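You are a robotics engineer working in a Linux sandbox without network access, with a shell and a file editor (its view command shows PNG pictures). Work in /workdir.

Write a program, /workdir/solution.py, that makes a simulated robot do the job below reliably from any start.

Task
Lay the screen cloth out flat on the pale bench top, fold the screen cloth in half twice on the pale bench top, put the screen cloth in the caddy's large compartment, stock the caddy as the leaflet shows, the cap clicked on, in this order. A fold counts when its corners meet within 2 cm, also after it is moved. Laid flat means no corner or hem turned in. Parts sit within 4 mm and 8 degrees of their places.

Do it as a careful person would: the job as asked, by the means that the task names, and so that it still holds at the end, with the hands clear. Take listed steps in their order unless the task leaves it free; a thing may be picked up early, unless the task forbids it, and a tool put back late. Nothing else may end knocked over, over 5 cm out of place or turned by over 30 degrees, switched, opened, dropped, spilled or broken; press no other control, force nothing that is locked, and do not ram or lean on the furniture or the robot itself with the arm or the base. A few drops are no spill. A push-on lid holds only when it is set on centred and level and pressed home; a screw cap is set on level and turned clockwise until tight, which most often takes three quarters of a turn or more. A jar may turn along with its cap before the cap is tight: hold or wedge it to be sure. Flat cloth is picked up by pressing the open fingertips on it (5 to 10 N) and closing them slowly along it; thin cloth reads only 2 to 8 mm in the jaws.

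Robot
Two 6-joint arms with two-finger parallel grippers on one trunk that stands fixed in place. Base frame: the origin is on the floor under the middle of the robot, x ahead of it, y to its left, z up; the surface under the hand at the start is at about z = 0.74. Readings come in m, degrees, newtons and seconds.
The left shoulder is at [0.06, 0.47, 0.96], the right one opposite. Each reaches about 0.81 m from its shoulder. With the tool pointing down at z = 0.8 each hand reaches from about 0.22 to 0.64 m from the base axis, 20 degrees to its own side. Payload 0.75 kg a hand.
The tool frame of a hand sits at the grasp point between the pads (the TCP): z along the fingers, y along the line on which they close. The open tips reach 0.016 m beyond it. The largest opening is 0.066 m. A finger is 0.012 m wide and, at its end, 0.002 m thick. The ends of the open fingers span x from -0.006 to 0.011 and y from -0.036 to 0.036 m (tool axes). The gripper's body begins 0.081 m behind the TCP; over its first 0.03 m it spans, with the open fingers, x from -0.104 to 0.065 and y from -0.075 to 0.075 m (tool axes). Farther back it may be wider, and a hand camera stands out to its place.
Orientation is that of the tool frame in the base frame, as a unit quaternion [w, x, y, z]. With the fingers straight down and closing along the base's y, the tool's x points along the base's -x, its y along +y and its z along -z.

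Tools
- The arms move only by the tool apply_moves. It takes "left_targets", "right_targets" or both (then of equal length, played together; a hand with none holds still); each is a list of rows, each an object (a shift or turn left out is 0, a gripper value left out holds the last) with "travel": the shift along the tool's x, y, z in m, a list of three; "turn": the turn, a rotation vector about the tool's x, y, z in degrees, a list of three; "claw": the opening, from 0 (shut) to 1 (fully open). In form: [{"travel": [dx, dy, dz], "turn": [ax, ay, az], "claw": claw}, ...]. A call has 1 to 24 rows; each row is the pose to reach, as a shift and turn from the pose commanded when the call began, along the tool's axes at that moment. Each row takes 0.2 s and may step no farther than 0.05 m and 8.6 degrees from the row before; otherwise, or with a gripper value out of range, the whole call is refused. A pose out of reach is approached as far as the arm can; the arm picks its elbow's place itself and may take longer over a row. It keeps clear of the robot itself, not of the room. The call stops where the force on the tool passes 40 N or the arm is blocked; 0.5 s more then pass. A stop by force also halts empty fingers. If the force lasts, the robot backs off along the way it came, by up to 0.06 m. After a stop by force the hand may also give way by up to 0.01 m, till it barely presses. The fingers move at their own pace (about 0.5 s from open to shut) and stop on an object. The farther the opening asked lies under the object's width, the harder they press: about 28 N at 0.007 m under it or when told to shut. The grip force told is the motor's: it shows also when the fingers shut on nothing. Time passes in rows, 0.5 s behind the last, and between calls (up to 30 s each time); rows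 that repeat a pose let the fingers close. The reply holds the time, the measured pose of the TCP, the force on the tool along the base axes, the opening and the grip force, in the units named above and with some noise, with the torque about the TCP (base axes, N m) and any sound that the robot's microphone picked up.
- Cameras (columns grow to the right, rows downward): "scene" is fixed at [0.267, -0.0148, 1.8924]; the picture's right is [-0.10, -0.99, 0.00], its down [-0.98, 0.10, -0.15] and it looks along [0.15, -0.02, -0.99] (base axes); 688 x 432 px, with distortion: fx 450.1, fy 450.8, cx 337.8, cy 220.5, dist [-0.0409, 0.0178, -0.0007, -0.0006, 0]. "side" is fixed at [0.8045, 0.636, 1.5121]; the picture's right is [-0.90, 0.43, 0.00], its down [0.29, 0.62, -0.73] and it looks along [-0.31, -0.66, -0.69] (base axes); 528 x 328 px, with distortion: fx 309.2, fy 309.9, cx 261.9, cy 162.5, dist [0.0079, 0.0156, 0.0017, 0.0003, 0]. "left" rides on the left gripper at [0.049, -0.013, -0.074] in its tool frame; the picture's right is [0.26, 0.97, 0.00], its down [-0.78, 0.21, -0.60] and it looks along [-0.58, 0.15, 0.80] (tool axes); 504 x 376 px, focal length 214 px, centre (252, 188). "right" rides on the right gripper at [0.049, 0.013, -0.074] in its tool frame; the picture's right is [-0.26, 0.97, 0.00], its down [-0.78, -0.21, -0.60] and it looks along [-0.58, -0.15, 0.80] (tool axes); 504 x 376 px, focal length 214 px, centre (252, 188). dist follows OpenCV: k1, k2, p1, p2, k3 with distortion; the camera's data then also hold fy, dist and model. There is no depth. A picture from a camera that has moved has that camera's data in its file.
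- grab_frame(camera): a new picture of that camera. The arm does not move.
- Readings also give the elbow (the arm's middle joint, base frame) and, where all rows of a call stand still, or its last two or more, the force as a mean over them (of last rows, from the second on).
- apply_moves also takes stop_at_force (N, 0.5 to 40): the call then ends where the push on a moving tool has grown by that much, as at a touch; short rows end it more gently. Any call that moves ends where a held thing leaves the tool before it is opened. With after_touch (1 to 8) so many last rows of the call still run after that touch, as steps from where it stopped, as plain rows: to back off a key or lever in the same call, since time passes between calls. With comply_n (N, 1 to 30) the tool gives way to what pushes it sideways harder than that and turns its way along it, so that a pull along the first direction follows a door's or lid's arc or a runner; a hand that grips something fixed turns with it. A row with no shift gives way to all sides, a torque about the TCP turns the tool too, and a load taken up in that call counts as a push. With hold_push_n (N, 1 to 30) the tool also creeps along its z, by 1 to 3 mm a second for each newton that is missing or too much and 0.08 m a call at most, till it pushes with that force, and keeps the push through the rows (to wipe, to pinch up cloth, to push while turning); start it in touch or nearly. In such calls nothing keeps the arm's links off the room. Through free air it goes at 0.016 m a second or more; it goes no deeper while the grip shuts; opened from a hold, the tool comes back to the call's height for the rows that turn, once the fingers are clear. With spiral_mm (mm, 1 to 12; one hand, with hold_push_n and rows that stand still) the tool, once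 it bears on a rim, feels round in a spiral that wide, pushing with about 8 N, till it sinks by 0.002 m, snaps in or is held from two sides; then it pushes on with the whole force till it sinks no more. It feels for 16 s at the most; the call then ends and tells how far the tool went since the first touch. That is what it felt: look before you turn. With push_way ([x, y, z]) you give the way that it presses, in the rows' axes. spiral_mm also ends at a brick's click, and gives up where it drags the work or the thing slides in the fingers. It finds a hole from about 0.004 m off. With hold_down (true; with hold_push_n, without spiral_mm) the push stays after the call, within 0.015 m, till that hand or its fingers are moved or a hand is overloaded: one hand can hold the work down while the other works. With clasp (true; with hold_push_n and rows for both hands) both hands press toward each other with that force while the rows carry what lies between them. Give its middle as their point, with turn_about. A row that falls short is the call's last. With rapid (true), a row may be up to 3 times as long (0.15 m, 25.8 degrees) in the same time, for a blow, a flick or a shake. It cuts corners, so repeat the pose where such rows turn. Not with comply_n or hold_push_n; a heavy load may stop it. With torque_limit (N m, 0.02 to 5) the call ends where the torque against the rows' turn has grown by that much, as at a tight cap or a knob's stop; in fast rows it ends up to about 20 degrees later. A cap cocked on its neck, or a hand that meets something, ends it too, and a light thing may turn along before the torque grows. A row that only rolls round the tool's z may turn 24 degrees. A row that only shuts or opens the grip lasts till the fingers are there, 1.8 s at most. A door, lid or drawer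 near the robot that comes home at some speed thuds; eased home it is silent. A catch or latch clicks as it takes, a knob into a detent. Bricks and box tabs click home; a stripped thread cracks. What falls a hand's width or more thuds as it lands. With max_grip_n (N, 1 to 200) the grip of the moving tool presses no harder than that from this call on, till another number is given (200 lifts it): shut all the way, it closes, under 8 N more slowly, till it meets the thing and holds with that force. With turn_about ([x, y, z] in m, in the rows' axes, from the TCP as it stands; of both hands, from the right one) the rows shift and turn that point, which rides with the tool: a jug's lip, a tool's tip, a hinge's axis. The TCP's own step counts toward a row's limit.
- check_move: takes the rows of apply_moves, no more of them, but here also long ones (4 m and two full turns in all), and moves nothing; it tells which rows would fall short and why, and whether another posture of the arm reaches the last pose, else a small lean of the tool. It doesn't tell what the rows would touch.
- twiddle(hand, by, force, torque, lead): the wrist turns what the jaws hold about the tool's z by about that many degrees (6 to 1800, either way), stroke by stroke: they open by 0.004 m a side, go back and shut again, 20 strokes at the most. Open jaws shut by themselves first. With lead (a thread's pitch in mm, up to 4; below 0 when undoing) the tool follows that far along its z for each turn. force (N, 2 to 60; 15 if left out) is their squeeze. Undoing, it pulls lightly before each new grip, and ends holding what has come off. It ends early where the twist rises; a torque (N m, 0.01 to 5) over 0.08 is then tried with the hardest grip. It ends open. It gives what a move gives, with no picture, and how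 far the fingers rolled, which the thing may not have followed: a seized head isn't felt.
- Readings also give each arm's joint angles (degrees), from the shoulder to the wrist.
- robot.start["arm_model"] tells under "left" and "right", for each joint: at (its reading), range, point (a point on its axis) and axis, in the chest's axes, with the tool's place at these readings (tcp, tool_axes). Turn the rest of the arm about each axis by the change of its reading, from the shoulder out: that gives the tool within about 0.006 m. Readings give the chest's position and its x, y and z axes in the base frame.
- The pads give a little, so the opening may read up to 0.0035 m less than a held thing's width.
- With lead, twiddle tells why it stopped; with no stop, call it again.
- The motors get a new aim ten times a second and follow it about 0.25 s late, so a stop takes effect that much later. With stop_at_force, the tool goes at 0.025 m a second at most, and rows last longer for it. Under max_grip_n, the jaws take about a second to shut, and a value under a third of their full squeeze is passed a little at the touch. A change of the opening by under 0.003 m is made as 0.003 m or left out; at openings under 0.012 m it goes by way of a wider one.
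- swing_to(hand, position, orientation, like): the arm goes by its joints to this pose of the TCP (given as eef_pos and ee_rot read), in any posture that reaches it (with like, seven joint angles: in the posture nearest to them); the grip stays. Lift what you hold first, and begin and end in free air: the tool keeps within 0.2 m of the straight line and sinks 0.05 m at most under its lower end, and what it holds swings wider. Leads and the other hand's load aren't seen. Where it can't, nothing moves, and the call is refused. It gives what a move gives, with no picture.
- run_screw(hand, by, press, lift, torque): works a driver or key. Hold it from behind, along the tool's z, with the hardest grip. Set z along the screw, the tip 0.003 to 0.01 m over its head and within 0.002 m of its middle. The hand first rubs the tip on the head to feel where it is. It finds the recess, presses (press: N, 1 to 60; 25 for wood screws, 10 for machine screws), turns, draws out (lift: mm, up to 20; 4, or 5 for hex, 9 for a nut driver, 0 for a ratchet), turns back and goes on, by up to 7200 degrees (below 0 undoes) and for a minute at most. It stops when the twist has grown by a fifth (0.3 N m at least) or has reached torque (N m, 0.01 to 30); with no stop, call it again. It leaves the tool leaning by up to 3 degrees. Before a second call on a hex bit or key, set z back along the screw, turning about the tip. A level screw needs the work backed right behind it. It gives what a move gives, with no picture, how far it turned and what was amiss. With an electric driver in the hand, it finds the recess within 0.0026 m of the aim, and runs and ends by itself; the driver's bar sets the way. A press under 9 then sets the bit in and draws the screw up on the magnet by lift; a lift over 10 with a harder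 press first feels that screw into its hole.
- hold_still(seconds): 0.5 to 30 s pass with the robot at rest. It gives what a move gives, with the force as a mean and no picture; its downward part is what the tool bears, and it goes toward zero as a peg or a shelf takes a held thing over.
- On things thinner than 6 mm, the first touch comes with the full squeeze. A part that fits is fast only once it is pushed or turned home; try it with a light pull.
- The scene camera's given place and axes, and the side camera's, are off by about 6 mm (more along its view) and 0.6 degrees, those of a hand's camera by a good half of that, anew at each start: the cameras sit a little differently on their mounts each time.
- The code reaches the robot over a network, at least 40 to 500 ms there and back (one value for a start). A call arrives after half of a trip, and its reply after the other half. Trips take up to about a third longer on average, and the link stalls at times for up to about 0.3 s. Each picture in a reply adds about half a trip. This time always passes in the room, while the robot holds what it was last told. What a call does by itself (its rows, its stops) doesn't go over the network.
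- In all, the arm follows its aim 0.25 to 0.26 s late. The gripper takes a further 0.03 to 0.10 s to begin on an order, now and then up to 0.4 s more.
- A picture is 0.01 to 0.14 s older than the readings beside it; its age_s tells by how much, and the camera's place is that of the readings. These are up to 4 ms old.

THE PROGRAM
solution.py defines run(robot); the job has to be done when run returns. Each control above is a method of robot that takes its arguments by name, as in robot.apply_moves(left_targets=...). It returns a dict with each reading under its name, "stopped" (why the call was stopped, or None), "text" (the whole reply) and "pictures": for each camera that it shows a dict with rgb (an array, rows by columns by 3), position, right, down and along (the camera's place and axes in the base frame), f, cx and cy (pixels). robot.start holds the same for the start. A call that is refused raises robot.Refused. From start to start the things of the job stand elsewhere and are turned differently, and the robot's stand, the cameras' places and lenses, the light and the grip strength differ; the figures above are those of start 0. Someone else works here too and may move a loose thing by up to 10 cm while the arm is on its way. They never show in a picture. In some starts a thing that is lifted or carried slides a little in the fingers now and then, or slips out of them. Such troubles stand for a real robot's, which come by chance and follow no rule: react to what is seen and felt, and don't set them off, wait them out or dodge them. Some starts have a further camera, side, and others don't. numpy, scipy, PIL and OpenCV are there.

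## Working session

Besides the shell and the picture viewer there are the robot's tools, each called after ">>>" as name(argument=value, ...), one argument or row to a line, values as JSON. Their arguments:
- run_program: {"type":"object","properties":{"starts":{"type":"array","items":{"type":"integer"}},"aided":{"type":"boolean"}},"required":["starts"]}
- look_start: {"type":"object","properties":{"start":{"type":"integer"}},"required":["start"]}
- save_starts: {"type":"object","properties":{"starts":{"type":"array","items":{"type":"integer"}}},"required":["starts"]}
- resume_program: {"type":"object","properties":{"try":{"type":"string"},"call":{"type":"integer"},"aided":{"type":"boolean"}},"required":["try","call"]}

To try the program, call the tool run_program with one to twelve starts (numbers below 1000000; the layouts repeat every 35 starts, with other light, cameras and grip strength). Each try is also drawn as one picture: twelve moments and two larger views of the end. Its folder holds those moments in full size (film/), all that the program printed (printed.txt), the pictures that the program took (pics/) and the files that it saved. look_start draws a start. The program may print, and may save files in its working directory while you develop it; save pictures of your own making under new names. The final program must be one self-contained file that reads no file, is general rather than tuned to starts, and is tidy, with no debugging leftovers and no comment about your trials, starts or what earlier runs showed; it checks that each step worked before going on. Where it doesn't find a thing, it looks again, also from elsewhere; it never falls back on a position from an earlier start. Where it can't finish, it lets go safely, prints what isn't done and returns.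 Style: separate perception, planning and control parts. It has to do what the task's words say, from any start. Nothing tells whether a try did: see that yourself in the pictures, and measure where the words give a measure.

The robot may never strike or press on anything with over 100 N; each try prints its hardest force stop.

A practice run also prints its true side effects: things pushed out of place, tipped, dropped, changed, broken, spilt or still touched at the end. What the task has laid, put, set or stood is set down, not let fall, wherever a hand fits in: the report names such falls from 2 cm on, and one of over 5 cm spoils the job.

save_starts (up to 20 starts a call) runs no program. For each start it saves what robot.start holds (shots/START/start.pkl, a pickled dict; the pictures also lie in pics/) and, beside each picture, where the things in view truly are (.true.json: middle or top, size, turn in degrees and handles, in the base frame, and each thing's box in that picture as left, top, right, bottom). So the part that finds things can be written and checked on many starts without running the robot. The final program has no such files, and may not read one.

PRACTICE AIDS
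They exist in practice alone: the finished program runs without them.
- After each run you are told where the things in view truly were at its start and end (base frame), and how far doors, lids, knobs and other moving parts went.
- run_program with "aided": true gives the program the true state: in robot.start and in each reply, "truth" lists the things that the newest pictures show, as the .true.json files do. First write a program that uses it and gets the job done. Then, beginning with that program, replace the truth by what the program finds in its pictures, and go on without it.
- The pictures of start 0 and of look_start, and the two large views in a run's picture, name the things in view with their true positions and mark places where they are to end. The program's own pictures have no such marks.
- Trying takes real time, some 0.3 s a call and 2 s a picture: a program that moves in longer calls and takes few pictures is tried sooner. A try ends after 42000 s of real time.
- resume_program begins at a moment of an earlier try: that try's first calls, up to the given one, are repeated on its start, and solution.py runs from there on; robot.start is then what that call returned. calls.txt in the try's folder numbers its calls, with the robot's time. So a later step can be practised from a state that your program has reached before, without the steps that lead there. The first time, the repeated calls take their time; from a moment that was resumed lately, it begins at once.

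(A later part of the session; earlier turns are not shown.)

View /workdir/view/a.png

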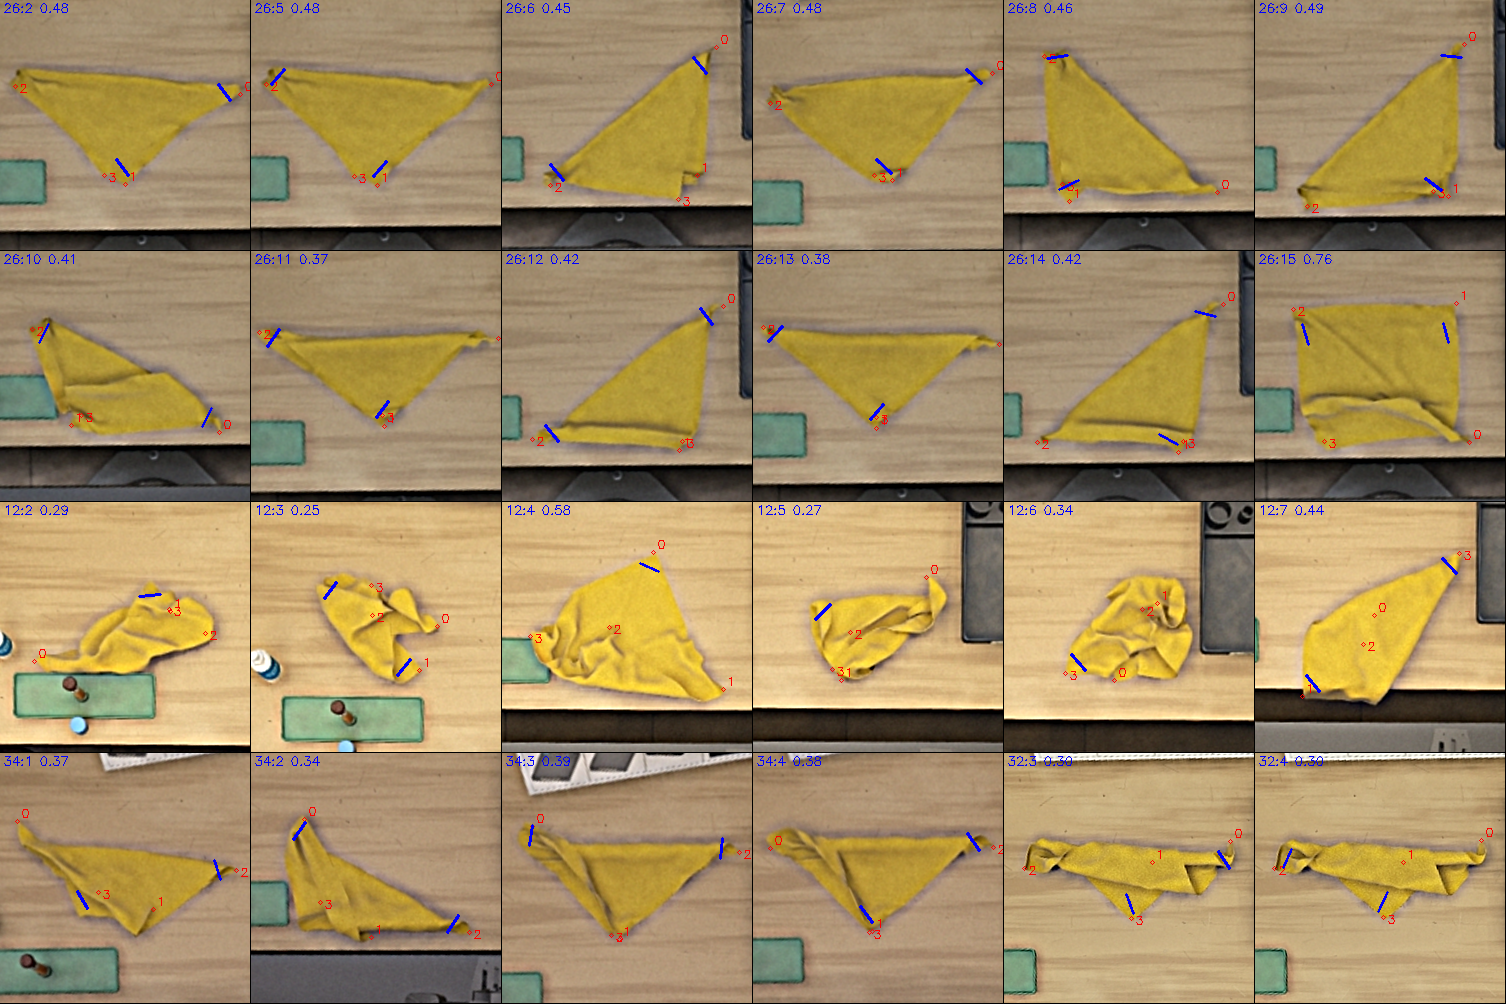

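```bash
cd /workdir/dev; cat > e1.py <<'E'
from ed import *
import re
# --- perception: stricter fold checks
cut('src/22_cloth_view.py','def lies_folded','def see_cloth','''def lies_folded(cloth, folds, leeway=0.0):
    """Whether the outline is that of the square folded in half so often; a layer that is out of line widens or skews it."""
    size, corners = np.array([CLOTH_SIDE / 2, CLOTH_SIDE / folds]), cloth.full_corners()
    sides = np.sort(length(corners - np.roll(corners, 1, 0))) - np.repeat(size, 2)
    diagonal = length(corners[:2] - corners[2:]).max() - length(size)
    most = (0.007, 0.0105)[folds - 1] + leeway
    return (-0.014 - leeway < sides.min() and sides.max() < most and -0.004 - leeway < diagonal < most - 0.001
            and cloth.depth(corners).min() > -0.0115 - leeway and abs(cloth.share * 2 ** folds - 1) < 0.07 + 8 * leeway)


''')
# --- planning
rep('31_plan_hands.py',"for tilt in (least, least + np.copysign(12, least)) if","for tilt in (least + np.copysign(more, least) for more in (0, 12, 24)) if")
cut('src/33_plan_cloth.py','TUNE = ','HEM_GAP','DEEP_INSET, DEEP_OPENING = 0.052, 0.045       # of pinches that leave the hem beyond them flat\n')
sub('src/33_plan_cloth.py',
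 ("def hem_spots(cloth, tips):","def hem_spots(cloth, tips, deeper):"),
 ("end + TUNE['side'] * way + TUNE['inset'] * inward","end + (0.013 + deeper / 3) * way + (0.023 + deeper) * inward"),
 ('''def plan_two_hands(errors, bench, last_held):
    """The best two pinches for stretching the cloth; or None."""''','''def plan_two_hands(errors, bench, last_held, deeper):
    """The best two pinches for stretching the cloth; or None. Deeper inside a corner they take its upper layer only."""'''),
 ("hem_spots(cloth, order)","hem_spots(cloth, order, deeper)"),
 ("TUNE['deep']","DEEP_INSET"),("TUNE['dside'] - 0.003","0.015"),("TUNE['opening']","DEEP_OPENING"),("TUNE['extra'] / 2","0.01"),
 ('''    return [Spot(place, 0, 90, 0.045, BENCH_Z + 2 * LINING * (bench.floor_at(place) > BENCH_Z))
            for place in places[(cloth.depth(places) > 0.015) & (bench.floor_at(places) > 0)]]''',
  '''    return [on_floor(bench, Spot(place, 0, 90, 0.045)) for place in places[(cloth.depth(places) > 0.015) & (bench.floor_at(places) > 0)]]'''),
 ('''def inner_spots(bench):
    """Spots well inside a cloth whose tips no hand can get at; they may lie in the caddy or on the tray."""''','''def on_floor(bench, spot):
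    """The spot, raised if it lies in the caddy or on the tray."""
    return replace(spot, floor=BENCH_Z + 2 * LINING * (bench.floor_at(spot.place) > BENCH_Z))


def inner_spots(bench):
    """Spots well inside a cloth whose tips no hand can get at."""'''),
 ("spot = tip_spot(cloth, tip, heading(cloth.outward(tip)), 60, 0.025 + 0.006 * min(tries, 3))","spot = on_floor(bench, tip_spot(cloth, tip, heading(cloth.outward(tip)), 60, 0.025 + 0.006 * min(tries, 3)))"),
 ("rising = [grip.key(0.035), [*(grip.place + top[:2]) / 2, BENCH_Z + 0.17, grip.yaw, 0], [*top, yaw, 0],","rising = [grip.key(0.035), grip.key(0.09), [*(grip.place + top[:2]) / 2, BENCH_Z + 0.2, grip.yaw, 0], [*top, yaw, 0],"))
cut('src/34_plan_folds.py','def plan_carry',None,'''def plan_spine_draw(errors, bench, stations):
    """The poses in which the closing fingers take the middle of the spine, the lower one sliding under it, and a path
    that draws the cloth through the stations. It never hangs free, and the drag evens out its layers."""
    middle, inward = bench.cloth.side_facing(bench.fold_faces)
    spine, way, box = middle - bench.cloth.depth(middle)[0] * inward, heading(-inward), bench.compartment()
    for roll in (45, 40, 35, 30, 25):
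        closing = [slanted(spine + (0.024 - out) * inward, max(0.003 + up, 0.007), way, roll)
                   for out, up in np.outer(SCOOP_WIDTHS / 2, direction(roll))]
        keys = [slanted(box.place((0, across)), height, box.yaw - 90, min(roll, most)) for across, height, most in stations]
        paths = [hand_path(errors, rows) for rows in (closing, filled_in([closing[-1], slanted(spine, 0.05, way, roll), *keys]))]
        if all(paths_clear({errors.side: path}, bench.solids(), 0.002) for path in paths):
            log('carry plan', mm(spine), round(way), roll)  #D
            return paths
    return None
''')
rep('34_plan_folds.py',"SCOOP_WIDTHS = np.linspace(0.05, 0, 11)\n","""SCOOP_WIDTHS = np.linspace(0.05, 0, 11)
# Stations of the hand that draws the folded cloth: how far to the left of the compartment's middle, how high, how far rolled
UP_TO_CADDY = [(0.195, 0.045, 45), (0.165, 0.013, 45)]
INTO_CADDY = [(0.11, 0.06, 45), (-0.03, 0.055, 45), (-0.058, 0.02, 32)]
""")
# --- control
sub('src/51_cloth_skills.py',("TUNE['slack']","0.002"),("TUNE['press']","3.0"))
cut('src/51_cloth_skills.py','def take_ridge','def scoop','''def take_ridge(rig, side, grip, height):
    """Close the fingers, which are over it already, at that height on a ridge of the doubled cloth; True if they have both layers."""
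    if rig.arms[side].opening != grip.opening:
        rig.grip({side: grip.opening})
    rig.move(side, grip.above(height + grip.opening / 2 * np.sin(np.radians(grip.roll))), speed=0.06)
    close_slowly(rig, {side: grip})
    log('ridge', side, mm(grip.place), height, rig.arms[side].width)  #D
    return rig.arms[side].width > FOUR_LAYERS


def crease(rig, side, grips):
    """Pinch the doubled cloth at its fold, where both layers rise, and work that ridge across it grip by grip.
    Where the lower layer has not come up far enough, a lower grip a little way back raises it."""
    def raise_ridge(grip, height):
        held = take_ridge(rig, side, grip, height)
        if held and grip is not grips[-1]:
            rig.move(side, grip.above(RIDGE_LIFT), speed=0.08)
        return held

    def back_from(grip, way):
        return replace(grip, place=grip.place - way * direction(grip.yaw), opening=PINCH_OPENING)

    pinch(rig, {side: replace(grips[0], opening=0.05)}, 4.0, RIDGE_LIFT)
    if rig.arms[side].width < 2 * FOUR_LAYERS:
        raise_ridge(back_from(grips[1], 0.012), 0.008)
    for grip in grips[1:]:
        height, ways_back = 0.014 if grip is grips[-1] else 0.012, [0.012, 0.024, 0.032]
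        while not raise_ridge(grip, height):
            if not ways_back:
                raise Mishap("the fingers do not get both layers of the cloth")
            raise_ridge(back_from(grip, ways_back.pop(0)), 0.006)
            height -= 0.002


def join_in(rig, side, grip):
    """Take the ridge that the other hand holds up."""
    rig.travel({side: grip.hovering(rig.errors[side])}, openings={side: grip.opening})
    rig.move(side, grip.above(0.055))
    if not take_ridge(rig, side, grip, 0.016) and not take_ridge(rig, side, replace(grip, opening=0.05), 0.006):
        raise Mishap("the fingers have not caught the ridge")


''')
# --- jobs
cut('src/64_fold_jobs.py','def fold_again','CLOTH_STEPS','''def fold_again(rig, bench):
    steps, grip, paths, way = needed(plan_second_fold(rig.errors, bench))
    crease(rig, "right", steps)
    film(rig, "creased", ["side"])  #D
    join_in(rig, "left", grip)
    film(rig, "both", ["left"])  #D
    follow(rig, paths)
    slip_out(rig, SIDES)
    bench.fold_faces = direction(way)
    look_at_cloth(rig, bench)
    mid_hook(bench)  #D
    if lies_folded(bench.cloth, 2, leeway=0.01):
        draw_by_spine(rig, bench, UP_TO_CADDY)


def draw_by_spine(rig, bench, stations):
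    closing, path = needed(plan_spine_draw(rig.errors["right"], bench, stations))
    scoop(rig, "right", closing)
    follow(rig, {"right": path})
    slip_out(rig, ["right"])
    rig.move("right", rig.arms["right"].goal.shifted(UP * (SAFE_Z - rig.arms["right"].goal.tip[2])))
    bench.fold_faces = direction(bench.caddy.yaw - 90)


def put_in_caddy(rig, bench):
    draw_by_spine(rig, bench, INTO_CADDY)


def lies_in_caddy(bench, leeway=0.0):
    return lies_folded(bench.cloth, 2, leeway) and bench.compartment().beside(bench.cloth.points).max() < 0.004


''')
rep('64_fold_jobs.py',"failures > 9","failures > 16")
rep('70_run.py',"if not lies_in_caddy(bench):","if not lies_in_caddy(bench, leeway=0.003):")
s=open('/workdir/src/63_cloth_jobs.py').read().replace("TUNE['deep']","DEEP_INSET").replace("TUNE['opening']","DEEP_OPENING").replace("TUNE['back']","0.7"); open('/workdir/src/63_cloth_jobs.py','w').write(s)
cut('src/63_cloth_jobs.py','def spread_once',None,'''@dataclass
class Progress:
    """How the spreading has gone of late."""
    last_held: np.ndarray       # places on the cloth that are not to be taken next
    mishaps: int = 0
    stalls: int = 0             # lays in a row after which the cloth was still doubled
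    near_misses: int = 0        # lays in a row after which it was all but flat

    def note_lay(self, held, cloth):
        self.last_held, self.mishaps = held, 0
        self.stalls = self.stalls + 1 if cloth.share < 0.55 else 0
        self.near_misses = self.near_misses % 2 + (cloth.share > 0.92 and not lies_flat(cloth))


def closed_corners(bench):
    """The corners of a folded cloth's outline that are not corners of the cloth itself."""
    if bench.fold_faces is None:
        return np.zeros((0, 2))
    corners, quartered = bench.cloth.points[bench.cloth.corners()], bench.cloth.share < 0.33
    openness = corners @ direction(heading(bench.fold_faces) + (135 if quartered else 180))
    return corners[np.argsort(openness)[:3 if quartered else 2]]


def spread_once(rig, bench, progress):
    """Lift the cloth and lay it down again, in the best way that it offers; give the places where it was let go.
    If it was all but flat twice, a corner is tucked under: then it is turned over, so that the corner can be stroked out."""
    held, turn_over = progress.last_held, progress.near_misses == 2
    if grips := plan_deep_hold(rig.errors, bench, held, progress.mishaps):
        held = lay_smoothly(rig, bench, grips, held, turn_over)
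        look_at_cloth(rig, bench)
        if not turn_over:
            smooth(rig, bench)
        return held
    if grips := plan_two_hands(rig.errors, bench, held, 0.007 * (max(progress.stalls - 2, 0) % 4)):
        held = stretch_and_lay(rig, bench, grips)
    elif plan := plan_one_hand(rig.errors, bench, held, progress.mishaps):
        held = hang_and_lay(rig, *plan)
    elif bench.berth < 0.15:
        bench.berth += 0.06
    else:
        raise Trouble("no hand can get at the cloth")
    look_at_cloth(rig, bench)
    if bench.cloth.share > 0.88 and bench.cloth.depth(bench.cloth.frame()).min() > -0.011:
        smooth(rig, bench)
    return held


def lay_flat(rig, bench, attempts=45):
    """Work on the cloth till it lies flat where the hands can fold it."""
    progress = Progress(closed_corners(bench))
    if bench.cloth.share > 0.8:
        smooth(rig, bench)
    for _ in range(attempts):
        if lies_flat(bench.cloth) and lies_clear(bench) and plan_first_fold(rig.errors, bench):
            return
        try:
            progress.note_lay(spread_once(rig, bench, progress), bench.cloth)
        except Mishap as mishap:
            log('MISHAP', mishap)  #D
            progress.mishaps += 1
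            if progress.mishaps > 2:
                progress.last_held = np.array([arm.pose.tip[:2] for arm in rig.arms.values()])
            put_down_anyhow(rig, bench)
            look_at_cloth(rig, bench)
    if not lies_flat(bench.cloth):
        raise Trouble("the cloth could not be laid out flat")
''')
sub('src/24_bench.py',("        self.loose, self.seated = {}, []\n","        self.berth = 0.045                                  # how far the parts are kept from the cloth\n        self.loose, self.seated = {}, []\n"),("max() > -0.045","max() > -self.berth"))
rep('32_plan_parts.py',"bench.cloth.depth(spots) < -0.06","bench.cloth.depth(spots) < -0.015 - bench.berth")
E
python3 e1.py; grep -n TUNE ../src/*; echo 'def mid_hook(bench): pass' >> dbg.py; cat d10.py; grep -n "plan_carry\|plan_two_hands\|TUNE" a29.py dry.py fake.py
```

```text
from dry import *
import traceback,time
for dx,dy in ((0,0),(0.05,0.1),(-0.05,-0.05),(0.05,-0.05),(0,0.1)):
    rig=make(); b=bench_at(dx,dy); b.cloth=rect((0.43+dx,-0.12+dy),0,0.294,0.294); st=[-2]; last=[None]
    def rel(f):
        def g(rig,s): last[0]=np.mean([rig.arms[k].pose.tip[:2] for k in ([s] if isinstance(s,str) else s)],0); return f(rig,s)
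        return g
    if not hasattr(S,'_r'): S._r=(S.release,S.slip_out)
    S.release,S.slip_out=map(rel,S._r)
    def look(rig,b):
        rig.stow(*S.SIDES); st[0]+=1
        if st[0]>0: b.cloth=rect(last[0]-0.055*b.fold_faces,S.heading(b.fold_faces),0.145,0.294 if st[0]==1 else 0.147)
    S.look_at_cloth=look; t=time.time(); S.log('=====',dx,dy)
    try: S.put_cloth_away(rig,b,[])
    except Exception: S.log(traceback.format_exc())
    S.log('cpu',time.time()-t)
print(''.join(l[:200] for l in open('log.txt') if not any(k in l for k in (' TR ','pinched','hold','site','CHECK','LAYERS','ridge','WOULD'))))
a29.py:13:    print('    carry',bool(plan_carry(ERR['right'],b)),'%.1f s'%(time.time()-t))
a29.py:14:    if not plan_carry(ERR['right'],b):
a29.py:18:        lib.paths_clear=pc; plan_carry(ERR['right'],b); lib.paths_clear=_pc
```

```bash
cd /workdir/dev; python3 - <<'E'
from ed import *
rep('34_plan_folds.py',"UP_TO_CADDY = [(0.195, 0.045, 45), (0.165, 0.013, 45)]","UP_TO_CADDY = [(0.23, 0.045, 45), (0.2, 0.013, 45)]")
rep('34_plan_folds.py',"    trail = Trail(drawing_out(SPINE_HANG), sheet_shape(0.125, 0.135), ways_about(-100, range(-131, -90, 8)), (bench.corner[0] + 0.18, -0.08))\n",
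"    near = bench.corner[0] + 0.18, max(bench.caddy.middle[1] + 0.29, -0.08)\n    trail = Trail(drawing_out(SPINE_HANG), sheet_shape(0.125, 0.135), ways_about(-100, range(-131, -90, 8)), near)\n")
E
cat > t12.py <<'E'
class Enough(Exception): pass
FILM+=['creased','both']; CAP_T=2300
ORDER=[None]
def f1(rig,bench):
    grips=needed(plan_first_fold(rig.errors,bench))[0]; key,tw=bar_between(grips); F=tc()
    r=np.argsort(F[:,:2]@direction(key[3])); f=lambda i:F[i,:2]@direction(key[3]+90); o=sorted(r[:2],key=f)+sorted(r[2:],key=f)   # Lb Lt Rb Rt
    ORDER[0]=[o[3],o[2],o[0],o[1]]; fold_once(rig,bench)
def mid_hook(bench): layers(bench,ORDER[0])
def q(k):
    def g(bench):
        if LAST[0] is not bench.cloth: layers(bench,ORDER[0])
        LAST[0]=bench.cloth; return OLD[k][2](bench)
    return g
OLD=list(CLOTH_STEPS); LAST=[None]
for k in (1,2,3): CLOTH_STEPS[k]=(OLD[k][0],f1 if k==1 else OLD[k][1],q(k))
_spread=spread_once
def spread_once(rig,*a):
    if rig.reply['t']>CAP_T: raise Enough()
    return _spread(rig,*a)
_handle=handle
def handle(rig,*a):
    if rig.reply['t']>CAP_T+200: raise Enough()
    return _handle(rig,*a)
def run(robot):
    rig=begin(robot)
    try:
        bench=find_bench(rig,get_ready(rig)); checkpoint(rig,'ready')
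        for part in PARTS: search(rig,bench,part)
        put_cloth_away(rig,bench,[])
        if rig.reply['t']<1300: log('AGAIN'); put_cloth_away(rig,bench,[])
        stock_caddy(rig,bench); log('ALL STOCKED')
    except Exception: log(traceback.format_exc())
    log('real',time.time()-T0)
E
python3 build.py dbg.py t12.py; head -12 dry.py; rm -f log.txt; python3 d10.py 2>&1 | cut -c1-150 | grep -v tipped; python3 a37.py | grep -E "strip|True|False"
```

```text
# kinematic stand-in for catching bugs: imports /workdir/solution.py
import sys,os,importlib.util,numpy as np
os.makedirs('/tmp/dry',exist_ok=True); os.chdir('/tmp/dry'); open('log.txt','w').close()
sp=importlib.util.spec_from_file_location('S','/workdir/solution.py'); S=importlib.util.module_from_spec(sp); sys.modules['S']=S; sp.loader.exec_module(S)
class Fake:
    class Refused(Exception): pass
    def __init__(s):
        s.p={k:S.stowed(k) for k in S.SIDES}; s.w={k:0.066 for k in S.SIDES}; s.t=0; s.C=[[0.28,0.03,0.741],[0.574,0.03,0.741],[0.574,-0.264,0.741],[0.28,-0.264,0.741]]; s.start=s.r()
    def r(s):
        d=dict(t=s.t,stopped=None,text='',truth=[dict(name='screen cloth',own_corners=s.C,top_z=0.75,lies_open=1)])
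        for k in S.SIDES:
            p=S.forward(k,S.RIG[0].arms[k].aim) if S.RIG[0] and S.RIG[0].robot._r is s else s.p[k]
[0 t0] ===== 0 0
[0 t0] slack []
[0 t0] STEP lay the cloth out flat True [294.0, 294.0]
[16 t37] STEP fold it in half True [145.0, 294.0]
[17 t37] F2 plan [341.9, -59.6] -27 [27, -8] [[352.5, -88.2], [462.5, -121.8]] -107
[49 t100] creased corners [[280, 30, 741], [574, 30, 741], [574, -264, 741], [280, -264, 741]] gaps [294, 416, 294, 294, 416, 294] open 1 top 0.75 
[54 t111] both corners [[280, 30, 741], [574, 30, 741], [574, -264, 741], [280, -264, 741]] gaps [294, 416, 294, 294, 416, 294] open 1 top 0.75 
[62 t133] carry plan [402.4, -121.7] -107 45
[71 t160] STEP fold it in half again True [145.0, 147.0]
[72 t160] carry plan [464.0, -252.5] -90 40
[80 t185] STEP put it in the caddy True [145.0, 147.0]
[81 t186] cpu 2.26534366607666
[0 t0] ===== 0.05 0.1
[0 t0] slack []
[0 t0] STEP lay the cloth out flat True [294.0, 294.0]
[16 t38] STEP fold it in half True [145.0, 294.0]
[17 t38] F2 plan [352.7, -39.8] -9 [39, 4] [[388.2, -58.5], [501.8, -76.5]] -99
[48 t98] creased corners [[280, 30, 741], [574, 30, 741], [574, -264, 741], [280, -264, 741]] gaps [294, 416, 294, 294, 416, 294] open 1 top 0.75 
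[53 t110] both corners [[280, 30, 741], [574, 30, 741], [574, -264, 741], [280, -264, 741]] gaps [294, 416, 294, 294, 416, 294] open 1 top 0.75 
[61 t132] carry plan [442.3, -84.8] -99 45
[69 t157] STEP fold it in half again True [145.0, 147.0]
[70 t157] carry plan [514.0, -152.5] -90 40
[78 t182] STEP put it in the caddy True [145.0, 147.0]
[79 t183] cpu 2.5314884185791016
[0 t0] ===== -0.05 -0.05
[0 t0] slack []
[0 t0] STEP lay the cloth out flat True [294.0, 294.0]
[16 t35] STEP fold it in half True [145.0, 294.0]
[17 t36] F2 plan [328.4, -62.1] -18 [27, -8] [[340.0, -75.7], [450.0, -109.3]] -107
[49 t98] creased corners [[280, 30, 741], [574, 30, 741], [574, -264, 741], [280, -264, 741]] gaps [294, 416, 294, 294, 416, 294] open 1 top 0.75 
[54 t110] both corners [[280, 30, 741], [574, 30, 741], [574, -264, 741], [280, -264, 741]] gaps [294, 416, 294, 294, 416, 294] open 1 top 0.75 
[62 t133] carry plan [389.9, -109.2] -107 45
[71 t159] STEP fold it in half again True [145.0, 147.0]
[72 t160] carry plan [414.0, -302.5] -90 40
[80 t185] STEP put it in the caddy True [145.0, 147.0]
[81 t185] cpu 2.304159164428711
[0 t0] ===== 0.05 -0.05
[0 t0] slack []
[0 t0] STEP lay the cloth out flat True [294.0, 294.0]
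[16 t37] STEP fold it in half True [145.0, 294.0]
[17 t37] F2 plan [340.2, -152.3] -9 [27, -4] [[396.8, -111.2], [493.2, -173.8]] -123
[48 t97] creased corners [[280, 30, 741], [574, 30, 741], [574, -264, 741], [280, -264, 741]] gaps [294, 416, 294, 294, 416, 294] open 1 top 0.75 
[53 t109] both corners [[280, 30, 741], [574, 30, 741], [574, -264, 741], [280, -264, 741]] gaps [294, 416, 294, 294, 416, 294] open 1 top 0.75 
[61 t132] carry plan [435.5, -157.2] -123 40
[70 t159] STEP fold it in half again True [145.0, 147.0]
[71 t160] carry plan [514.0, -302.5] -90 40
[80 t187] STEP put it in the caddy True [145.0, 147.0]
[81 t187] cpu 3.0128719806671143
[0 t0] ===== 0 0.1
[0 t0] slack []
[0 t0] STEP lay the cloth out flat True [294.0, 294.0]
[16 t38] STEP fold it in half True [145.0, 294.0]
[17 t39] F2 plan [315.9, -24.6] -18 [27, -8] [[350.7, -71.0], [464.3, -89.0]] -99
[49 t101] creased corners [[280, 30, 741], [574, 30, 741], [574, -264, 741], [280, -264, 741]] gaps [294, 416, 294, 294, 416, 294] open 1 top 0.75 
[54 t113] both corners [[280, 30, 741], [574, 30, 741], [574, -264, 741], [280, -264, 741]] gaps [294, 416, 294, 294, 416, 294] open 1 top 0.75 
[61 t132] carry plan [404.8, -97.3] -99 45
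[69 t157] STEP fold it in half again True [145.0, 147.0]
[70 t157] carry plan [464.0, -152.5] -90 40
[78 t182] STEP put it in the caddy True [145.0, 147.0]
[79 t182] cpu 2.062777042388916
Traceback (most recent call last):
  File "/workdir/dev/a37.py", line 8, in <module>
    print('in way',[p.name for p in b.in_the_way()])
                                    ~~~~~~~~~~~~^^
  File "/workdir/dev/lib.py", line 1212, in in_the_way
    and (self.work_area().beside(sighting.middle) < 0 or near_cloth(sighting))]
                                                         ~~~~~~~~~~^^^^^^^^^^
  File "/workdir/dev/lib.py", line 1210, in <lambda>
    near_cloth = lambda sighting: self.cloth is not None and self.cloth.depth(sighting.balls()).max() > -self.berth
                                                                                                         ^^^^^^^^^^
AttributeError: 'Bench' object has no attribute 'berth'
```

```bash
cd /workdir/dev; grep -n "fold_faces\|failed" fake.py dry.py | cut -c1-200; sed -i 's/b\.failed=/b.berth=0.045; b.failed=/' fake.py dry.py; python3 a37.py | grep -E "strip|True|False"
```

```text
fake.py:3:    b=Bench.__new__(Bench); b.corner=np.array([0.25+dx,0.48+dy]); b.tray=replace(TRAY,middle=np.array([0.33+dx,0.18+dy])); b.caddy=replace(CADDY,middle=np.array([0.5+dx,-0.435+dy])); b.cloth
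dry.py:29:    b.loose={S.BRUSH:S.resting(S.BRUSH,b.tray.middle,0.744)}; b.seated=[]; b.failed={p:[] for p in S.PARTS}; b.fold_faces=None; return b
False
strip left [505, 174] -10 0.0 [451, 145] 70.0
True
```

>>> run_program(
  starts=[36,38,39,40,42,45,48,49,52,54,56,57],
  aided=true,
)

```text
start 36: the program ran to its end; ended at 2460 s after 1125 calls; force stops 0; side effects: none; picture: runs/067_start36/film.png
truly, at the start (base frame, m): screen cloth middle [0.544, 0.172, 0.762], its own corners [[0.637, 0.151, 0.763], [0.614, 0.193, 0.741], [0.478, 0.247, 0.741], [0.562, 0.098, 0.741]], 24% lying open; pale bench top top [0.695, -0.09, 0.74], turned 90.0 degrees; caddy's large compartment top [0.514, -0.385, 0.744], turned -90.0 degrees; screen cleaner middle [0.485, 0.303, 0.799], turned 158.0 degrees; dusting brush middle [0.38, 0.235, 0.8], turned -90.0 degrees; swab tube middle [0.535, -0.054, 0.785], turned -95.0 degrees; air bulb middle [0.323, 0.094, 0.801], turned -55.0 degrees; pump cap middle [0.321, 0.168, 0.755], turned -66.0 degrees; supplies tray middle [0.38, 0.23, 0.749], turned -90.0 degrees
truly, at the end (base frame, m): screen cloth middle [0.437, -0.083, 0.744], its own corners [[0.443, -0.247, 0.741], [0.478, -0.24, 0.743], [0.544, 0.046, 0.752], [0.54, 0.031, 0.741]], 52% lying open; pale bench top top [0.695, -0.09, 0.74], turned 90.0 degrees; caddy's large compartment top [0.514, -0.385, 0.744], turned -90.0 degrees; screen cleaner middle [0.513, 0.385, 0.799], turned 176.0 degrees; dusting brush middle [0.38, 0.235, 0.8], turned -90.0 degrees; swab tube middle [0.551, 0.465, 0.785], turned -94.0 degrees; air bulb middle [0.435, 0.447, 0.801], turned 5.0 degrees; pump cap middle [0.35, 0.469, 0.755], turned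 -20.0 degrees; supplies tray middle [0.38, 0.23, 0.749], turned -90.0 degrees

start 38: the program ran to its end; ended at 2550 s after 1083 calls; force stops 0; side effects: none; picture: runs/067_start38/film.png
truly, at the start (base frame, m): screen cloth middle [0.51, 0.218, 0.76], its own corners [[0.61, 0.237, 0.745], [0.56, 0.239, 0.741], [0.438, 0.307, 0.741], [0.531, 0.154, 0.764]], 25% lying open; pale bench top top [0.645, -0.09, 0.74], turned 90.0 degrees; caddy's large compartment top [0.464, -0.385, 0.744], turned -90.0 degrees; screen cleaner middle [0.33, 0.328, 0.803], turned -90.0 degrees; dusting brush middle [0.33, 0.235, 0.8], turned -90.0 degrees; swab tube middle [0.456, 0.14, 0.785], turned -113.0 degrees; air bulb middle [0.297, 0.411, 0.801], turned -24.0 degrees; pump cap middle [0.492, 0.331, 0.755], turned 81.0 degrees; supplies tray middle [0.33, 0.23, 0.749], turned -90.0 degrees
truly, at the end (base frame, m): screen cloth middle [0.45, -0.122, 0.745], its own corners [[0.499, -0.039, 0.758], [0.5, -0.053, 0.765], [0.51, -0.051, 0.744], [0.483, -0.052, 0.741]], 27% lying open; pale bench top top [0.645, -0.09, 0.74], turned 90.0 degrees; caddy's large compartment top [0.464, -0.385, 0.744], turned -90.0 degrees; screen cleaner middle [0.33, 0.328, 0.803], turned -90.0 degrees; dusting brush middle [0.33, 0.235, 0.8], turned -90.0 degrees; swab tube middle [0.468, 0.369, 0.785], turned -83.0 degrees; air bulb middle [0.297, 0.411, 0.801], turned -24.0 degrees; pump cap middle [0.487, 0.468, 0.755], turned 97.0 degrees; supplies tray middle [0.33, 0.23, 0.749], turned -90.0 degrees

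start 39: the program ran to its end; ended at 2366 s after 1041 calls; force stops 0; side effects: none; picture: runs/067_start39/film.png
truly, at the start (base frame, m): screen cloth middle [0.479, 0.085, 0.761], its own corners [[0.567, 0.136, 0.755], [0.532, 0.135, 0.743], [0.39, 0.124, 0.741], [0.523, -0.035, 0.743]], 24% lying open; pale bench top top [0.595, -0.14, 0.74], turned 90.0 degrees; caddy's large compartment top [0.414, -0.435, 0.744], turned -90.0 degrees; screen cleaner middle [0.366, 0.272, 0.799], turned 130.0 degrees; dusting brush middle [0.273, 0.193, 0.8], turned -88.0 degrees; swab tube middle [0.413, 0.188, 0.785], turned 77.0 degrees; air bulb middle [0.346, -0.037, 0.801], turned 64.0 degrees; pump cap middle [0.367, 0.13, 0.755], turned 56.0 degrees; supplies tray middle [0.273, 0.188, 0.749], turned -88.0 degrees; cleaning caddy middle [0.45, -0.435, 0.758], turned -90.0 degrees
truly, at the end (base frame, m): screen cloth middle [0.436, -0.233, 0.76], its own corners [[0.595, -0.229, 0.751], [0.362, -0.253, 0.765], [0.408, -0.205, 0.741], [0.433, -0.281, 0.755]], 19% lying open; pale bench top top [0.595, -0.14, 0.74], turned 90.0 degrees; caddy's large compartment top [0.414, -0.435, 0.744], turned -90.0 degrees; screen cleaner middle [0.366, 0.272, 0.799], turned 130.0 degrees; dusting brush middle [0.273, 0.193, 0.8], turned -88.0 degrees; swab tube middle [0.415, 0.417, 0.785], turned 109.0 degrees; air bulb middle [0.312, 0.376, 0.801], turned 110.0 degrees; pump cap middle [0.477, 0.317, 0.755], turned 89.0 degrees; supplies tray middle [0.273, 0.188, 0.749], turned -88.0 degrees

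start 40: the program ran to its end; ended at 2433 s after 1153 calls; force stops 0; side effects: none; picture: runs/067_start40/film.png
truly, at the start (base frame, m): screen cloth middle [0.548, 0.201, 0.765], its own corners [[0.627, 0.236, 0.766], [0.569, 0.25, 0.741], [0.439, 0.206, 0.77], [0.61, 0.148, 0.741]], 19% lying open; pale bench top top [0.645, -0.09, 0.74], turned 90.0 degrees; caddy's large compartment top [0.464, -0.385, 0.744], turned -90.0 degrees; screen cleaner middle [0.428, 0.349, 0.799], turned -130.0 degrees; dusting brush middle [0.33, 0.235, 0.8], turned -90.0 degrees; swab tube middle [0.339, 0.404, 0.785], turned 146.0 degrees; air bulb middle [0.422, 0.092, 0.801], turned -162.0 degrees; pump cap middle [0.442, 0.227, 0.755], turned 68.0 degrees; supplies tray middle [0.33, 0.23, 0.749], turned -90.0 degrees
truly, at the end (base frame, m): screen cloth middle [0.418, -0.078, 0.742], its own corners [[0.54, 0.085, 0.752], [0.267, 0.035, 0.759], [0.294, -0.243, 0.743], [0.566, -0.185, 0.741]], 97% lying open; pale bench top top [0.645, -0.09, 0.74], turned 90.0 degrees; caddy's large compartment top [0.464, -0.385, 0.744], turned -90.0 degrees; screen cleaner middle [0.384, 0.47, 0.799], turned -104.0 degrees; dusting brush middle [0.33, 0.235, 0.8], turned -90.0 degrees; swab tube middle [0.339, 0.404, 0.785], turned 146.0 degrees; air bulb middle [0.602, 0.39, 0.801], turned -131.0 degrees; pump cap middle [0.565, 0.469, 0.755], turned 79.0 degrees; supplies tray middle [0.33, 0.23, 0.749], turned -90.0 degrees

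start 42: the program ran to its end; ended at 2417 s after 1030 calls; force stops 0; side effects: none; picture: runs/067_start42/film.png
truly, at the start (base frame, m): screen cloth middle [0.461, 0.15, 0.759], its own corners [[0.574, 0.163, 0.753], [0.499, 0.198, 0.741], [0.377, 0.23, 0.741], [0.488, 0.053, 0.748]], 26% lying open; pale bench top top [0.595, -0.09, 0.74], turned 90.0 degrees; caddy's large compartment top [0.414, -0.385, 0.744], turned -90.0 degrees; screen cleaner middle [0.367, 0.367, 0.799], turned -87.0 degrees; dusting brush middle [0.28, 0.235, 0.8], turned -90.0 degrees; swab tube middle [0.355, 0.059, 0.785], turned -14.0 degrees; air bulb middle [0.34, 0.272, 0.801], turned -26.0 degrees; pump cap middle [0.32, -0.019, 0.755], turned 44.0 degrees; supplies tray middle [0.28, 0.23, 0.749], turned -90.0 degrees; cleaning caddy middle [0.45, -0.385, 0.758], turned -90.0 degrees
truly, at the end (base frame, m): screen cloth middle [0.378, -0.043, 0.748], its own corners [[0.49, -0.011, 0.741], [0.485, -0.012, 0.743], [0.424, 0.006, 0.741], [0.417, 0.02, 0.741]], 30% lying open; pale bench top top [0.595, -0.09, 0.74], turned 90.0 degrees; caddy's large compartment top [0.414, -0.386, 0.744], turned -90.0 degrees; screen cleaner middle [0.367, 0.367, 0.799], turned -87.0 degrees; dusting brush middle [0.28, 0.235, 0.8], turned -90.0 degrees; swab tube middle [0.432, 0.466, 0.785], turned 46.0 degrees; air bulb middle [0.34, 0.272, 0.801], turned -26.0 degrees; pump cap middle [0.334, 0.465, 0.755], turned 76.0 degrees; supplies tray middle [0.28, 0.23, 0.749], turned -90.0 degrees

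start 45: the program ran to its end; ended at 2301 s after 1034 calls; force stops 0; side effects: none; picture: runs/067_start45/film.png
truly, at the start (base frame, m): screen cloth middle [0.474, 0.214, 0.756], its own corners [[0.576, 0.226, 0.75], [0.52, 0.238, 0.741], [0.42, 0.309, 0.741], [0.487, 0.138, 0.745]], 24% lying open; pale bench top top [0.645, -0.14, 0.74], turned 90.0 degrees; caddy's large compartment top [0.464, -0.435, 0.744], turned -90.0 degrees; screen cleaner middle [0.282, 0.184, 0.799], turned -47.0 degrees; dusting brush middle [0.343, 0.186, 0.8], turned -90.0 degrees; swab tube middle [0.377, 0.003, 0.785], turned 53.0 degrees; air bulb middle [0.323, 0.283, 0.805], turned 165.0 degrees; pump cap middle [0.426, 0.105, 0.755], turned -147.0 degrees; supplies tray middle [0.343, 0.181, 0.749], turned -90.0 degrees
truly, at the end (base frame, m): screen cloth middle [0.437, -0.095, 0.742], its own corners [[0.615, -0.19, 0.741], [0.347, -0.277, 0.741], [0.261, 0.004, 0.741], [0.512, 0.056, 0.742]], 97% lying open; pale bench top top [0.645, -0.14, 0.74], turned 90.0 degrees; caddy's large compartment top [0.464, -0.435, 0.744], turned -90.0 degrees; screen cleaner middle [0.282, 0.184, 0.799], turned -47.0 degrees; dusting brush middle [0.343, 0.186, 0.8], turned -90.0 degrees; swab tube middle [0.347, 0.416, 0.785], turned 98.0 degrees; air bulb middle [0.323, 0.283, 0.805], turned 165.0 degrees; pump cap middle [0.428, 0.415, 0.755], turned -28.0 degrees; supplies tray middle [0.343, 0.181, 0.749], turned -90.0 degrees

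start 48: the program ran to its end; ended at 2311 s after 1057 calls; force stops 0; side effects: none; picture: runs/067_start48/film.png
truly, at the start (base frame, m): screen cloth middle [0.449, 0.064, 0.76], its own corners [[0.562, 0.034, 0.748], [0.526, 0.066, 0.741], [0.411, 0.156, 0.741], [0.365, -0.052, 0.756]], 31% lying open; pale bench top top [0.645, -0.19, 0.74], turned 90.0 degrees; caddy's large compartment top [0.464, -0.485, 0.744], turned -90.0 degrees; screen cleaner middle [0.316, 0.169, 0.803], turned -154.0 degrees; dusting brush middle [0.326, 0.107, 0.8], turned -91.0 degrees; swab tube middle [0.415, 0.219, 0.785], turned -88.0 degrees; air bulb middle [0.552, -0.05, 0.801], turned -76.0 degrees; pump cap middle [0.551, 0.151, 0.755], turned 159.0 degrees; supplies tray middle [0.326, 0.102, 0.749], turned -91.0 degrees
truly, at the end (base frame, m): screen cloth middle [0.42, -0.177, 0.743], its own corners [[0.306, -0.344, 0.748], [0.261, -0.058, 0.741], [0.543, -0.011, 0.744], [0.565, -0.291, 0.76]], 93% lying open; pale bench top top [0.645, -0.19, 0.74], turned 90.0 degrees; caddy's large compartment top [0.464, -0.485, 0.744], turned -90.0 degrees; screen cleaner middle [0.316, 0.169, 0.803], turned -154.0 degrees; dusting brush middle [0.329, 0.103, 0.8], turned -91.0 degrees; swab tube middle [0.415, 0.219, 0.785], turned -88.0 degrees; air bulb middle [0.544, 0.365, 0.801], turned -62.0 degrees; pump cap middle [0.547, 0.166, 0.755], turned -179.0 degrees; supplies tray middle [0.326, 0.103, 0.749], turned -91.0 degrees

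start 49: the program ran to its end; ended at 2361 s after 1000 calls; force stops 0; side effects: none; picture: runs/067_start49/film.png
truly, at the start (base frame, m): screen cloth middle [0.519, 0.09, 0.757], its own corners [[0.632, 0.109, 0.747], [0.574, 0.131, 0.741], [0.459, 0.154, 0.741], [0.518, -0.058, 0.755]], 33% lying open; pale bench top top [0.645, -0.14, 0.74], turned 90.0 degrees; caddy's large compartment top [0.464, -0.435, 0.744], turned -90.0 degrees; screen cleaner middle [0.312, 0.353, 0.799], turned -164.0 degrees; dusting brush middle [0.318, 0.165, 0.8], turned -92.0 degrees; swab tube middle [0.295, 0.08, 0.789], turned -117.0 degrees; air bulb middle [0.409, 0.055, 0.801], turned 52.0 degrees; pump cap middle [0.501, 0.192, 0.755], turned 163.0 degrees; supplies tray middle [0.317, 0.16, 0.749], turned -92.0 degrees
truly, at the end (base frame, m): screen cloth middle [0.431, -0.111, 0.742], its own corners [[0.33, -0.291, 0.741], [0.25, -0.01, 0.741], [0.524, 0.065, 0.741], [0.591, -0.196, 0.758]], 98% lying open; pale bench top top [0.645, -0.14, 0.74], turned 90.0 degrees; caddy's large compartment top [0.464, -0.435, 0.744], turned -90.0 degrees; screen cleaner middle [0.312, 0.353, 0.799], turned -164.0 degrees; dusting brush middle [0.318, 0.165, 0.8], turned -92.0 degrees; swab tube middle [0.421, 0.394, 0.785], turned -72.0 degrees; air bulb middle [0.439, 0.275, 0.801], turned 37.0 degrees; pump cap middle [0.5, 0.414, 0.755], turned 179.0 degrees; supplies tray middle [0.317, 0.16, 0.749], turned -92.0 degrees

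start 52: the program ran to its end; ended at 2349 s after 942 calls; force stops 0; side effects: none; picture: runs/067_start52/film.png
truly, at the start (base frame, m): screen cloth middle [0.498, 0.191, 0.757], its own corners [[0.613, 0.16, 0.756], [0.559, 0.209, 0.741], [0.435, 0.287, 0.746], [0.409, 0.077, 0.749]], 30% lying open; pale bench top top [0.645, -0.09, 0.74], turned 90.0 degrees; caddy's large compartment top [0.464, -0.385, 0.744], turned -90.0 degrees; screen cleaner middle [0.488, 0.049, 0.799], turned 48.0 degrees; dusting brush middle [0.33, 0.235, 0.8], turned -90.0 degrees; swab tube middle [0.362, 0.051, 0.785], turned 152.0 degrees; air bulb middle [0.431, 0.303, 0.801], turned -142.0 degrees; pump cap middle [0.274, 0.293, 0.755], turned -122.0 degrees; supplies tray middle [0.33, 0.23, 0.749], turned -90.0 degrees
truly, at the end (base frame, m): screen cloth middle [0.394, -0.052, 0.743], its own corners [[0.308, -0.211, 0.744], [0.316, 0.07, 0.748], [0.52, 0.106, 0.742], [0.519, -0.169, 0.752]], 83% lying open; pale bench top top [0.645, -0.09, 0.74], turned 90.0 degrees; caddy's large compartment top [0.464, -0.385, 0.744], turned -90.0 degrees; screen cleaner middle [0.549, 0.464, 0.799], turned 93.0 degrees; dusting brush middle [0.33, 0.235, 0.8], turned -90.0 degrees; swab tube middle [0.488, 0.365, 0.785], turned -162.0 degrees; air bulb middle [0.427, 0.465, 0.801], turned -112.0 degrees; pump cap middle [0.274, 0.293, 0.755], turned -122.0 degrees; supplies tray middle [0.33, 0.23, 0.749], turned -90.0 degrees

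start 54: the program ran to its end; ended at 2307 s after 977 calls; force stops 0; side effects: none; picture: runs/067_start54/film.png
truly, at the start (base frame, m): screen cloth middle [0.438, 0.072, 0.758], its own corners [[0.557, 0.074, 0.752], [0.485, 0.112, 0.742], [0.398, 0.177, 0.741], [0.415, -0.047, 0.768]], 30% lying open; pale bench top top [0.645, -0.19, 0.74], turned 90.0 degrees; caddy's large compartment top [0.464, -0.485, 0.744], turned -90.0 degrees; screen cleaner middle [0.344, 0.313, 0.799], turned -1.0 degrees; dusting brush middle [0.33, 0.135, 0.8], turned -90.0 degrees; swab tube middle [0.478, 0.137, 0.785], turned 43.0 degrees; air bulb middle [0.485, 0.197, 0.801], turned -95.0 degrees; pump cap middle [0.517, 0.028, 0.755], turned 122.0 degrees; supplies tray middle [0.33, 0.13, 0.749], turned -90.0 degrees
truly, at the end (base frame, m): screen cloth middle [0.387, -0.2, 0.749], its own corners [[0.331, 0.007, 0.752], [0.385, -0.217, 0.741], [0.517, -0.367, 0.758], [0.405, -0.209, 0.741]], 36% lying open; pale bench top top [0.645, -0.19, 0.74], turned 90.0 degrees; caddy's large compartment top [0.464, -0.485, 0.744], turned -90.0 degrees; screen cleaner middle [0.344, 0.313, 0.799], turned -1.0 degrees; dusting brush middle [0.33, 0.135, 0.8], turned -90.0 degrees; swab tube middle [0.486, 0.365, 0.785], turned 118.0 degrees; air bulb middle [0.485, 0.197, 0.801], turned -95.0 degrees; pump cap middle [0.565, 0.286, 0.755], turned 168.0 degrees; supplies tray middle [0.33, 0.13, 0.749], turned -90.0 degrees

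start 56: the program ran to its end; ended at 167 s after 80 calls; force stops 0; side effects: none; picture: runs/067_start56/film.png
truly, at the start (base frame, m): screen cloth middle [0.585, 0.149, 0.774], its own corners [[0.683, 0.144, 0.745], [0.622, 0.161, 0.741], [0.483, 0.164, 0.741], [0.573, 0.072, 0.764]], 19% lying open; pale bench top top [0.695, -0.09, 0.74], turned 90.0 degrees; caddy's large compartment top [0.514, -0.385, 0.744], turned -90.0 degrees; screen cleaner middle [0.466, 0.236, 0.799], turned 12.0 degrees; dusting brush middle [0.369, 0.205, 0.8], turned -94.0 degrees; swab tube middle [0.408, 0.392, 0.785], turned -117.0 degrees; air bulb middle [0.559, 0.123, 0.801], turned -115.0 degrees; pump cap middle [0.535, -0.017, 0.755], turned -63.0 degrees; supplies tray middle [0.369, 0.2, 0.749], turned -94.0 degrees
truly, at the end (base frame, m): screen cloth middle [0.585, 0.149, 0.774], its own corners [[0.683, 0.144, 0.745], [0.622, 0.161, 0.741], [0.483, 0.164, 0.741], [0.573, 0.072, 0.764]], 19% lying open; pale bench top top [0.695, -0.09, 0.74], turned 90.0 degrees; caddy's large compartment top [0.514, -0.385, 0.744], turned -90.0 degrees; screen cleaner middle [0.466, 0.236, 0.799], turned 12.0 degrees; dusting brush middle [0.369, 0.205, 0.8], turned -94.0 degrees; swab tube middle [0.408, 0.392, 0.785], turned -117.0 degrees; air bulb middle [0.559, 0.123, 0.801], turned -115.0 degrees; pump cap middle [0.535, -0.017, 0.755], turned -63.0 degrees; supplies tray middle [0.369, 0.2, 0.749], turned -94.0 degrees

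start 57: the program ran to its end; ended at 2329 s after 1063 calls; force stops 0; side effects: none; picture: runs/067_start57/film.png
truly, at the start (base frame, m): screen cloth middle [0.508, 0.104, 0.765], its own corners [[0.615, 0.108, 0.749], [0.547, 0.141, 0.741], [0.426, 0.148, 0.745], [0.516, -0.021, 0.778]], 24% lying open; pale bench top top [0.595, -0.19, 0.74], turned 90.0 degrees; caddy's large compartment top [0.414, -0.485, 0.744], turned -90.0 degrees; screen cleaner middle [0.45, 0.039, 0.799], turned -1.0 degrees; dusting brush middle [0.272, 0.123, 0.8], turned -93.0 degrees; swab tube middle [0.412, 0.28, 0.785], turned 40.0 degrees; air bulb middle [0.341, -0.064, 0.801], turned 13.0 degrees; pump cap middle [0.357, 0.244, 0.755], turned 87.0 degrees; supplies tray middle [0.272, 0.118, 0.749], turned -93.0 degrees
truly, at the end (base frame, m): screen cloth middle [0.444, -0.173, 0.748], its own corners [[0.456, -0.365, 0.759], [0.384, -0.123, 0.743], [0.399, -0.015, 0.75], [0.337, -0.117, 0.741]], 42% lying open; pale bench top top [0.595, -0.19, 0.74], turned 90.0 degrees; caddy's large compartment top [0.414, -0.486, 0.744], turned -90.0 degrees; screen cleaner middle [0.492, 0.364, 0.799], turned 59.0 degrees; dusting brush middle [0.272, 0.123, 0.8], turned -93.0 degrees; swab tube middle [0.412, 0.28, 0.785], turned 40.0 degrees; air bulb middle [0.33, 0.364, 0.801], turned 28.0 degrees; pump cap middle [0.357, 0.244, 0.755], turned 87.0 degrees; supplies tray middle [0.272, 0.118, 0.749], turned -93.0 degrees
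```

```bash
cd /workdir/dev; cat > sum6.py <<'E'
# whole history: sum6.py RUN [v]
import sys,glob,re
V=len(sys.argv)>2
for d in sorted(glob.glob('/workdir/runs/%s_start*'%sys.argv[1]),key=lambda s:int(s.split('start')[1])):
    out=[]; act=''; gap=[]
    if V and d.split('start')[1] not in sys.argv[2:] and sys.argv[2]!='v': continue
    for l in open(d+'/log.txt'):
        if re.match(r'\S*(Error|Trouble|Mishap)',l): out.append(l.strip()[:70])
        m=re.match(r'\[(\d+) t(\d+)\] (.*)',l)
        if not m: continue
        r=m[3]
        if r.startswith('DID'):
            w=r.split(); act+={'shallow':'S','deep':'D','strip':'1:','pull':'p','slide':'sl'}.get(w[1],w[1])+(w[2][0] if w[1] in('shallow','deep') else '')
        elif k:=re.match('MISHAP (fold it in half again|fold it in half|put it in the caddy) (.*)',r):
            if 'does not lie' not in k[2]: out.append('X%s(%s)'%({21:'F2',15:'F1',19:'C'}[len(k[1])],k[2][-28:]))
        elif r.startswith('MISHAP'): act+='X'
        elif (k:=re.match(r'f(\d+) area ([\d.]+) .*miss \[(.*)\] *(FLAT)?',r)):
            a=float(k[2])
            if V: out.append('%s%s%.0f%s%s'%('#%s:'%k[1] if int(k[1])%10==0 else '',act,100*a,'/%.0f'%max(map(float,k[3].split(','))) if a>0.9 else '','F' if k[4] else ''))
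            act=''
        elif r.startswith('LAYERS'): gap.append(re.search(r'max (\d+)',r)[1])
        elif k:=re.match(r'f\d+ corners .* gaps \[(.*)\] open',r): g=sorted(map(int,k[1].split(',')))
        elif k:=re.match('STEP (.*) (True|False)',r):
            n={'lay':'FLAT','put':'C'}.get(k[1][:3],'F2' if 'again' in k[1] else 'F1')
            out.append('%s@%s'%(n,m[2]) if n=='FLAT' else '%s%s%s'%(n,'+' if k[2]=='True' else '-',g[1] if n=='F1' else '>'.join(gap))); gap=[]
        elif r.startswith(('AGAIN','ALL STOCKED','END')): out.append(r[:60]+'@'+m[2])
    print(d.split('start')[1],'|',' '.join(out))
E
python3 sum6.py 067
```

```text
36 | FLAT@1338 F1-52 FLAT@2221 FLAT@2416 F1-36
38 | FLAT@557 F1-5 FLAT@916 F1+5 F2+25>24 C+11 AGAIN@1111 FLAT@2370 F1+10 F2-28>29
39 | FLAT@762 F1+11 F2-74>74 FLAT@1997 F1+22 F2-34>34
40 | 
42 | FLAT@730 F1+11 F2+17>13 C+7 AGAIN@931 FLAT@1344 F1+10 F2-55>55 FLAT@2249 F1+22 F2-79>79
45 | 
48 | FLAT@504 F1+5 F2-16>15 FLAT@1385 F1+5 F2-40>40
49 | FLAT@543 F1+10 F2+21>21 C+22 AGAIN@747 FLAT@1366 F1+8 F2-45>45
52 | FLAT@390 F1+3 F2-43>43 FLAT@965 F1+8 F2-23>21 FLAT@2003 F1-22
54 | FLAT@980 F1+5 XF2(rs have not caught the ridge) FLAT@1473 F1+4 F2-20>15
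56 | <run_path>.Trouble: the cameras could not be calibrated on the bench t
57 | FLAT@1292 F1+7 F2-21>21 FLAT@1961 F1+11 F2-85>85
```

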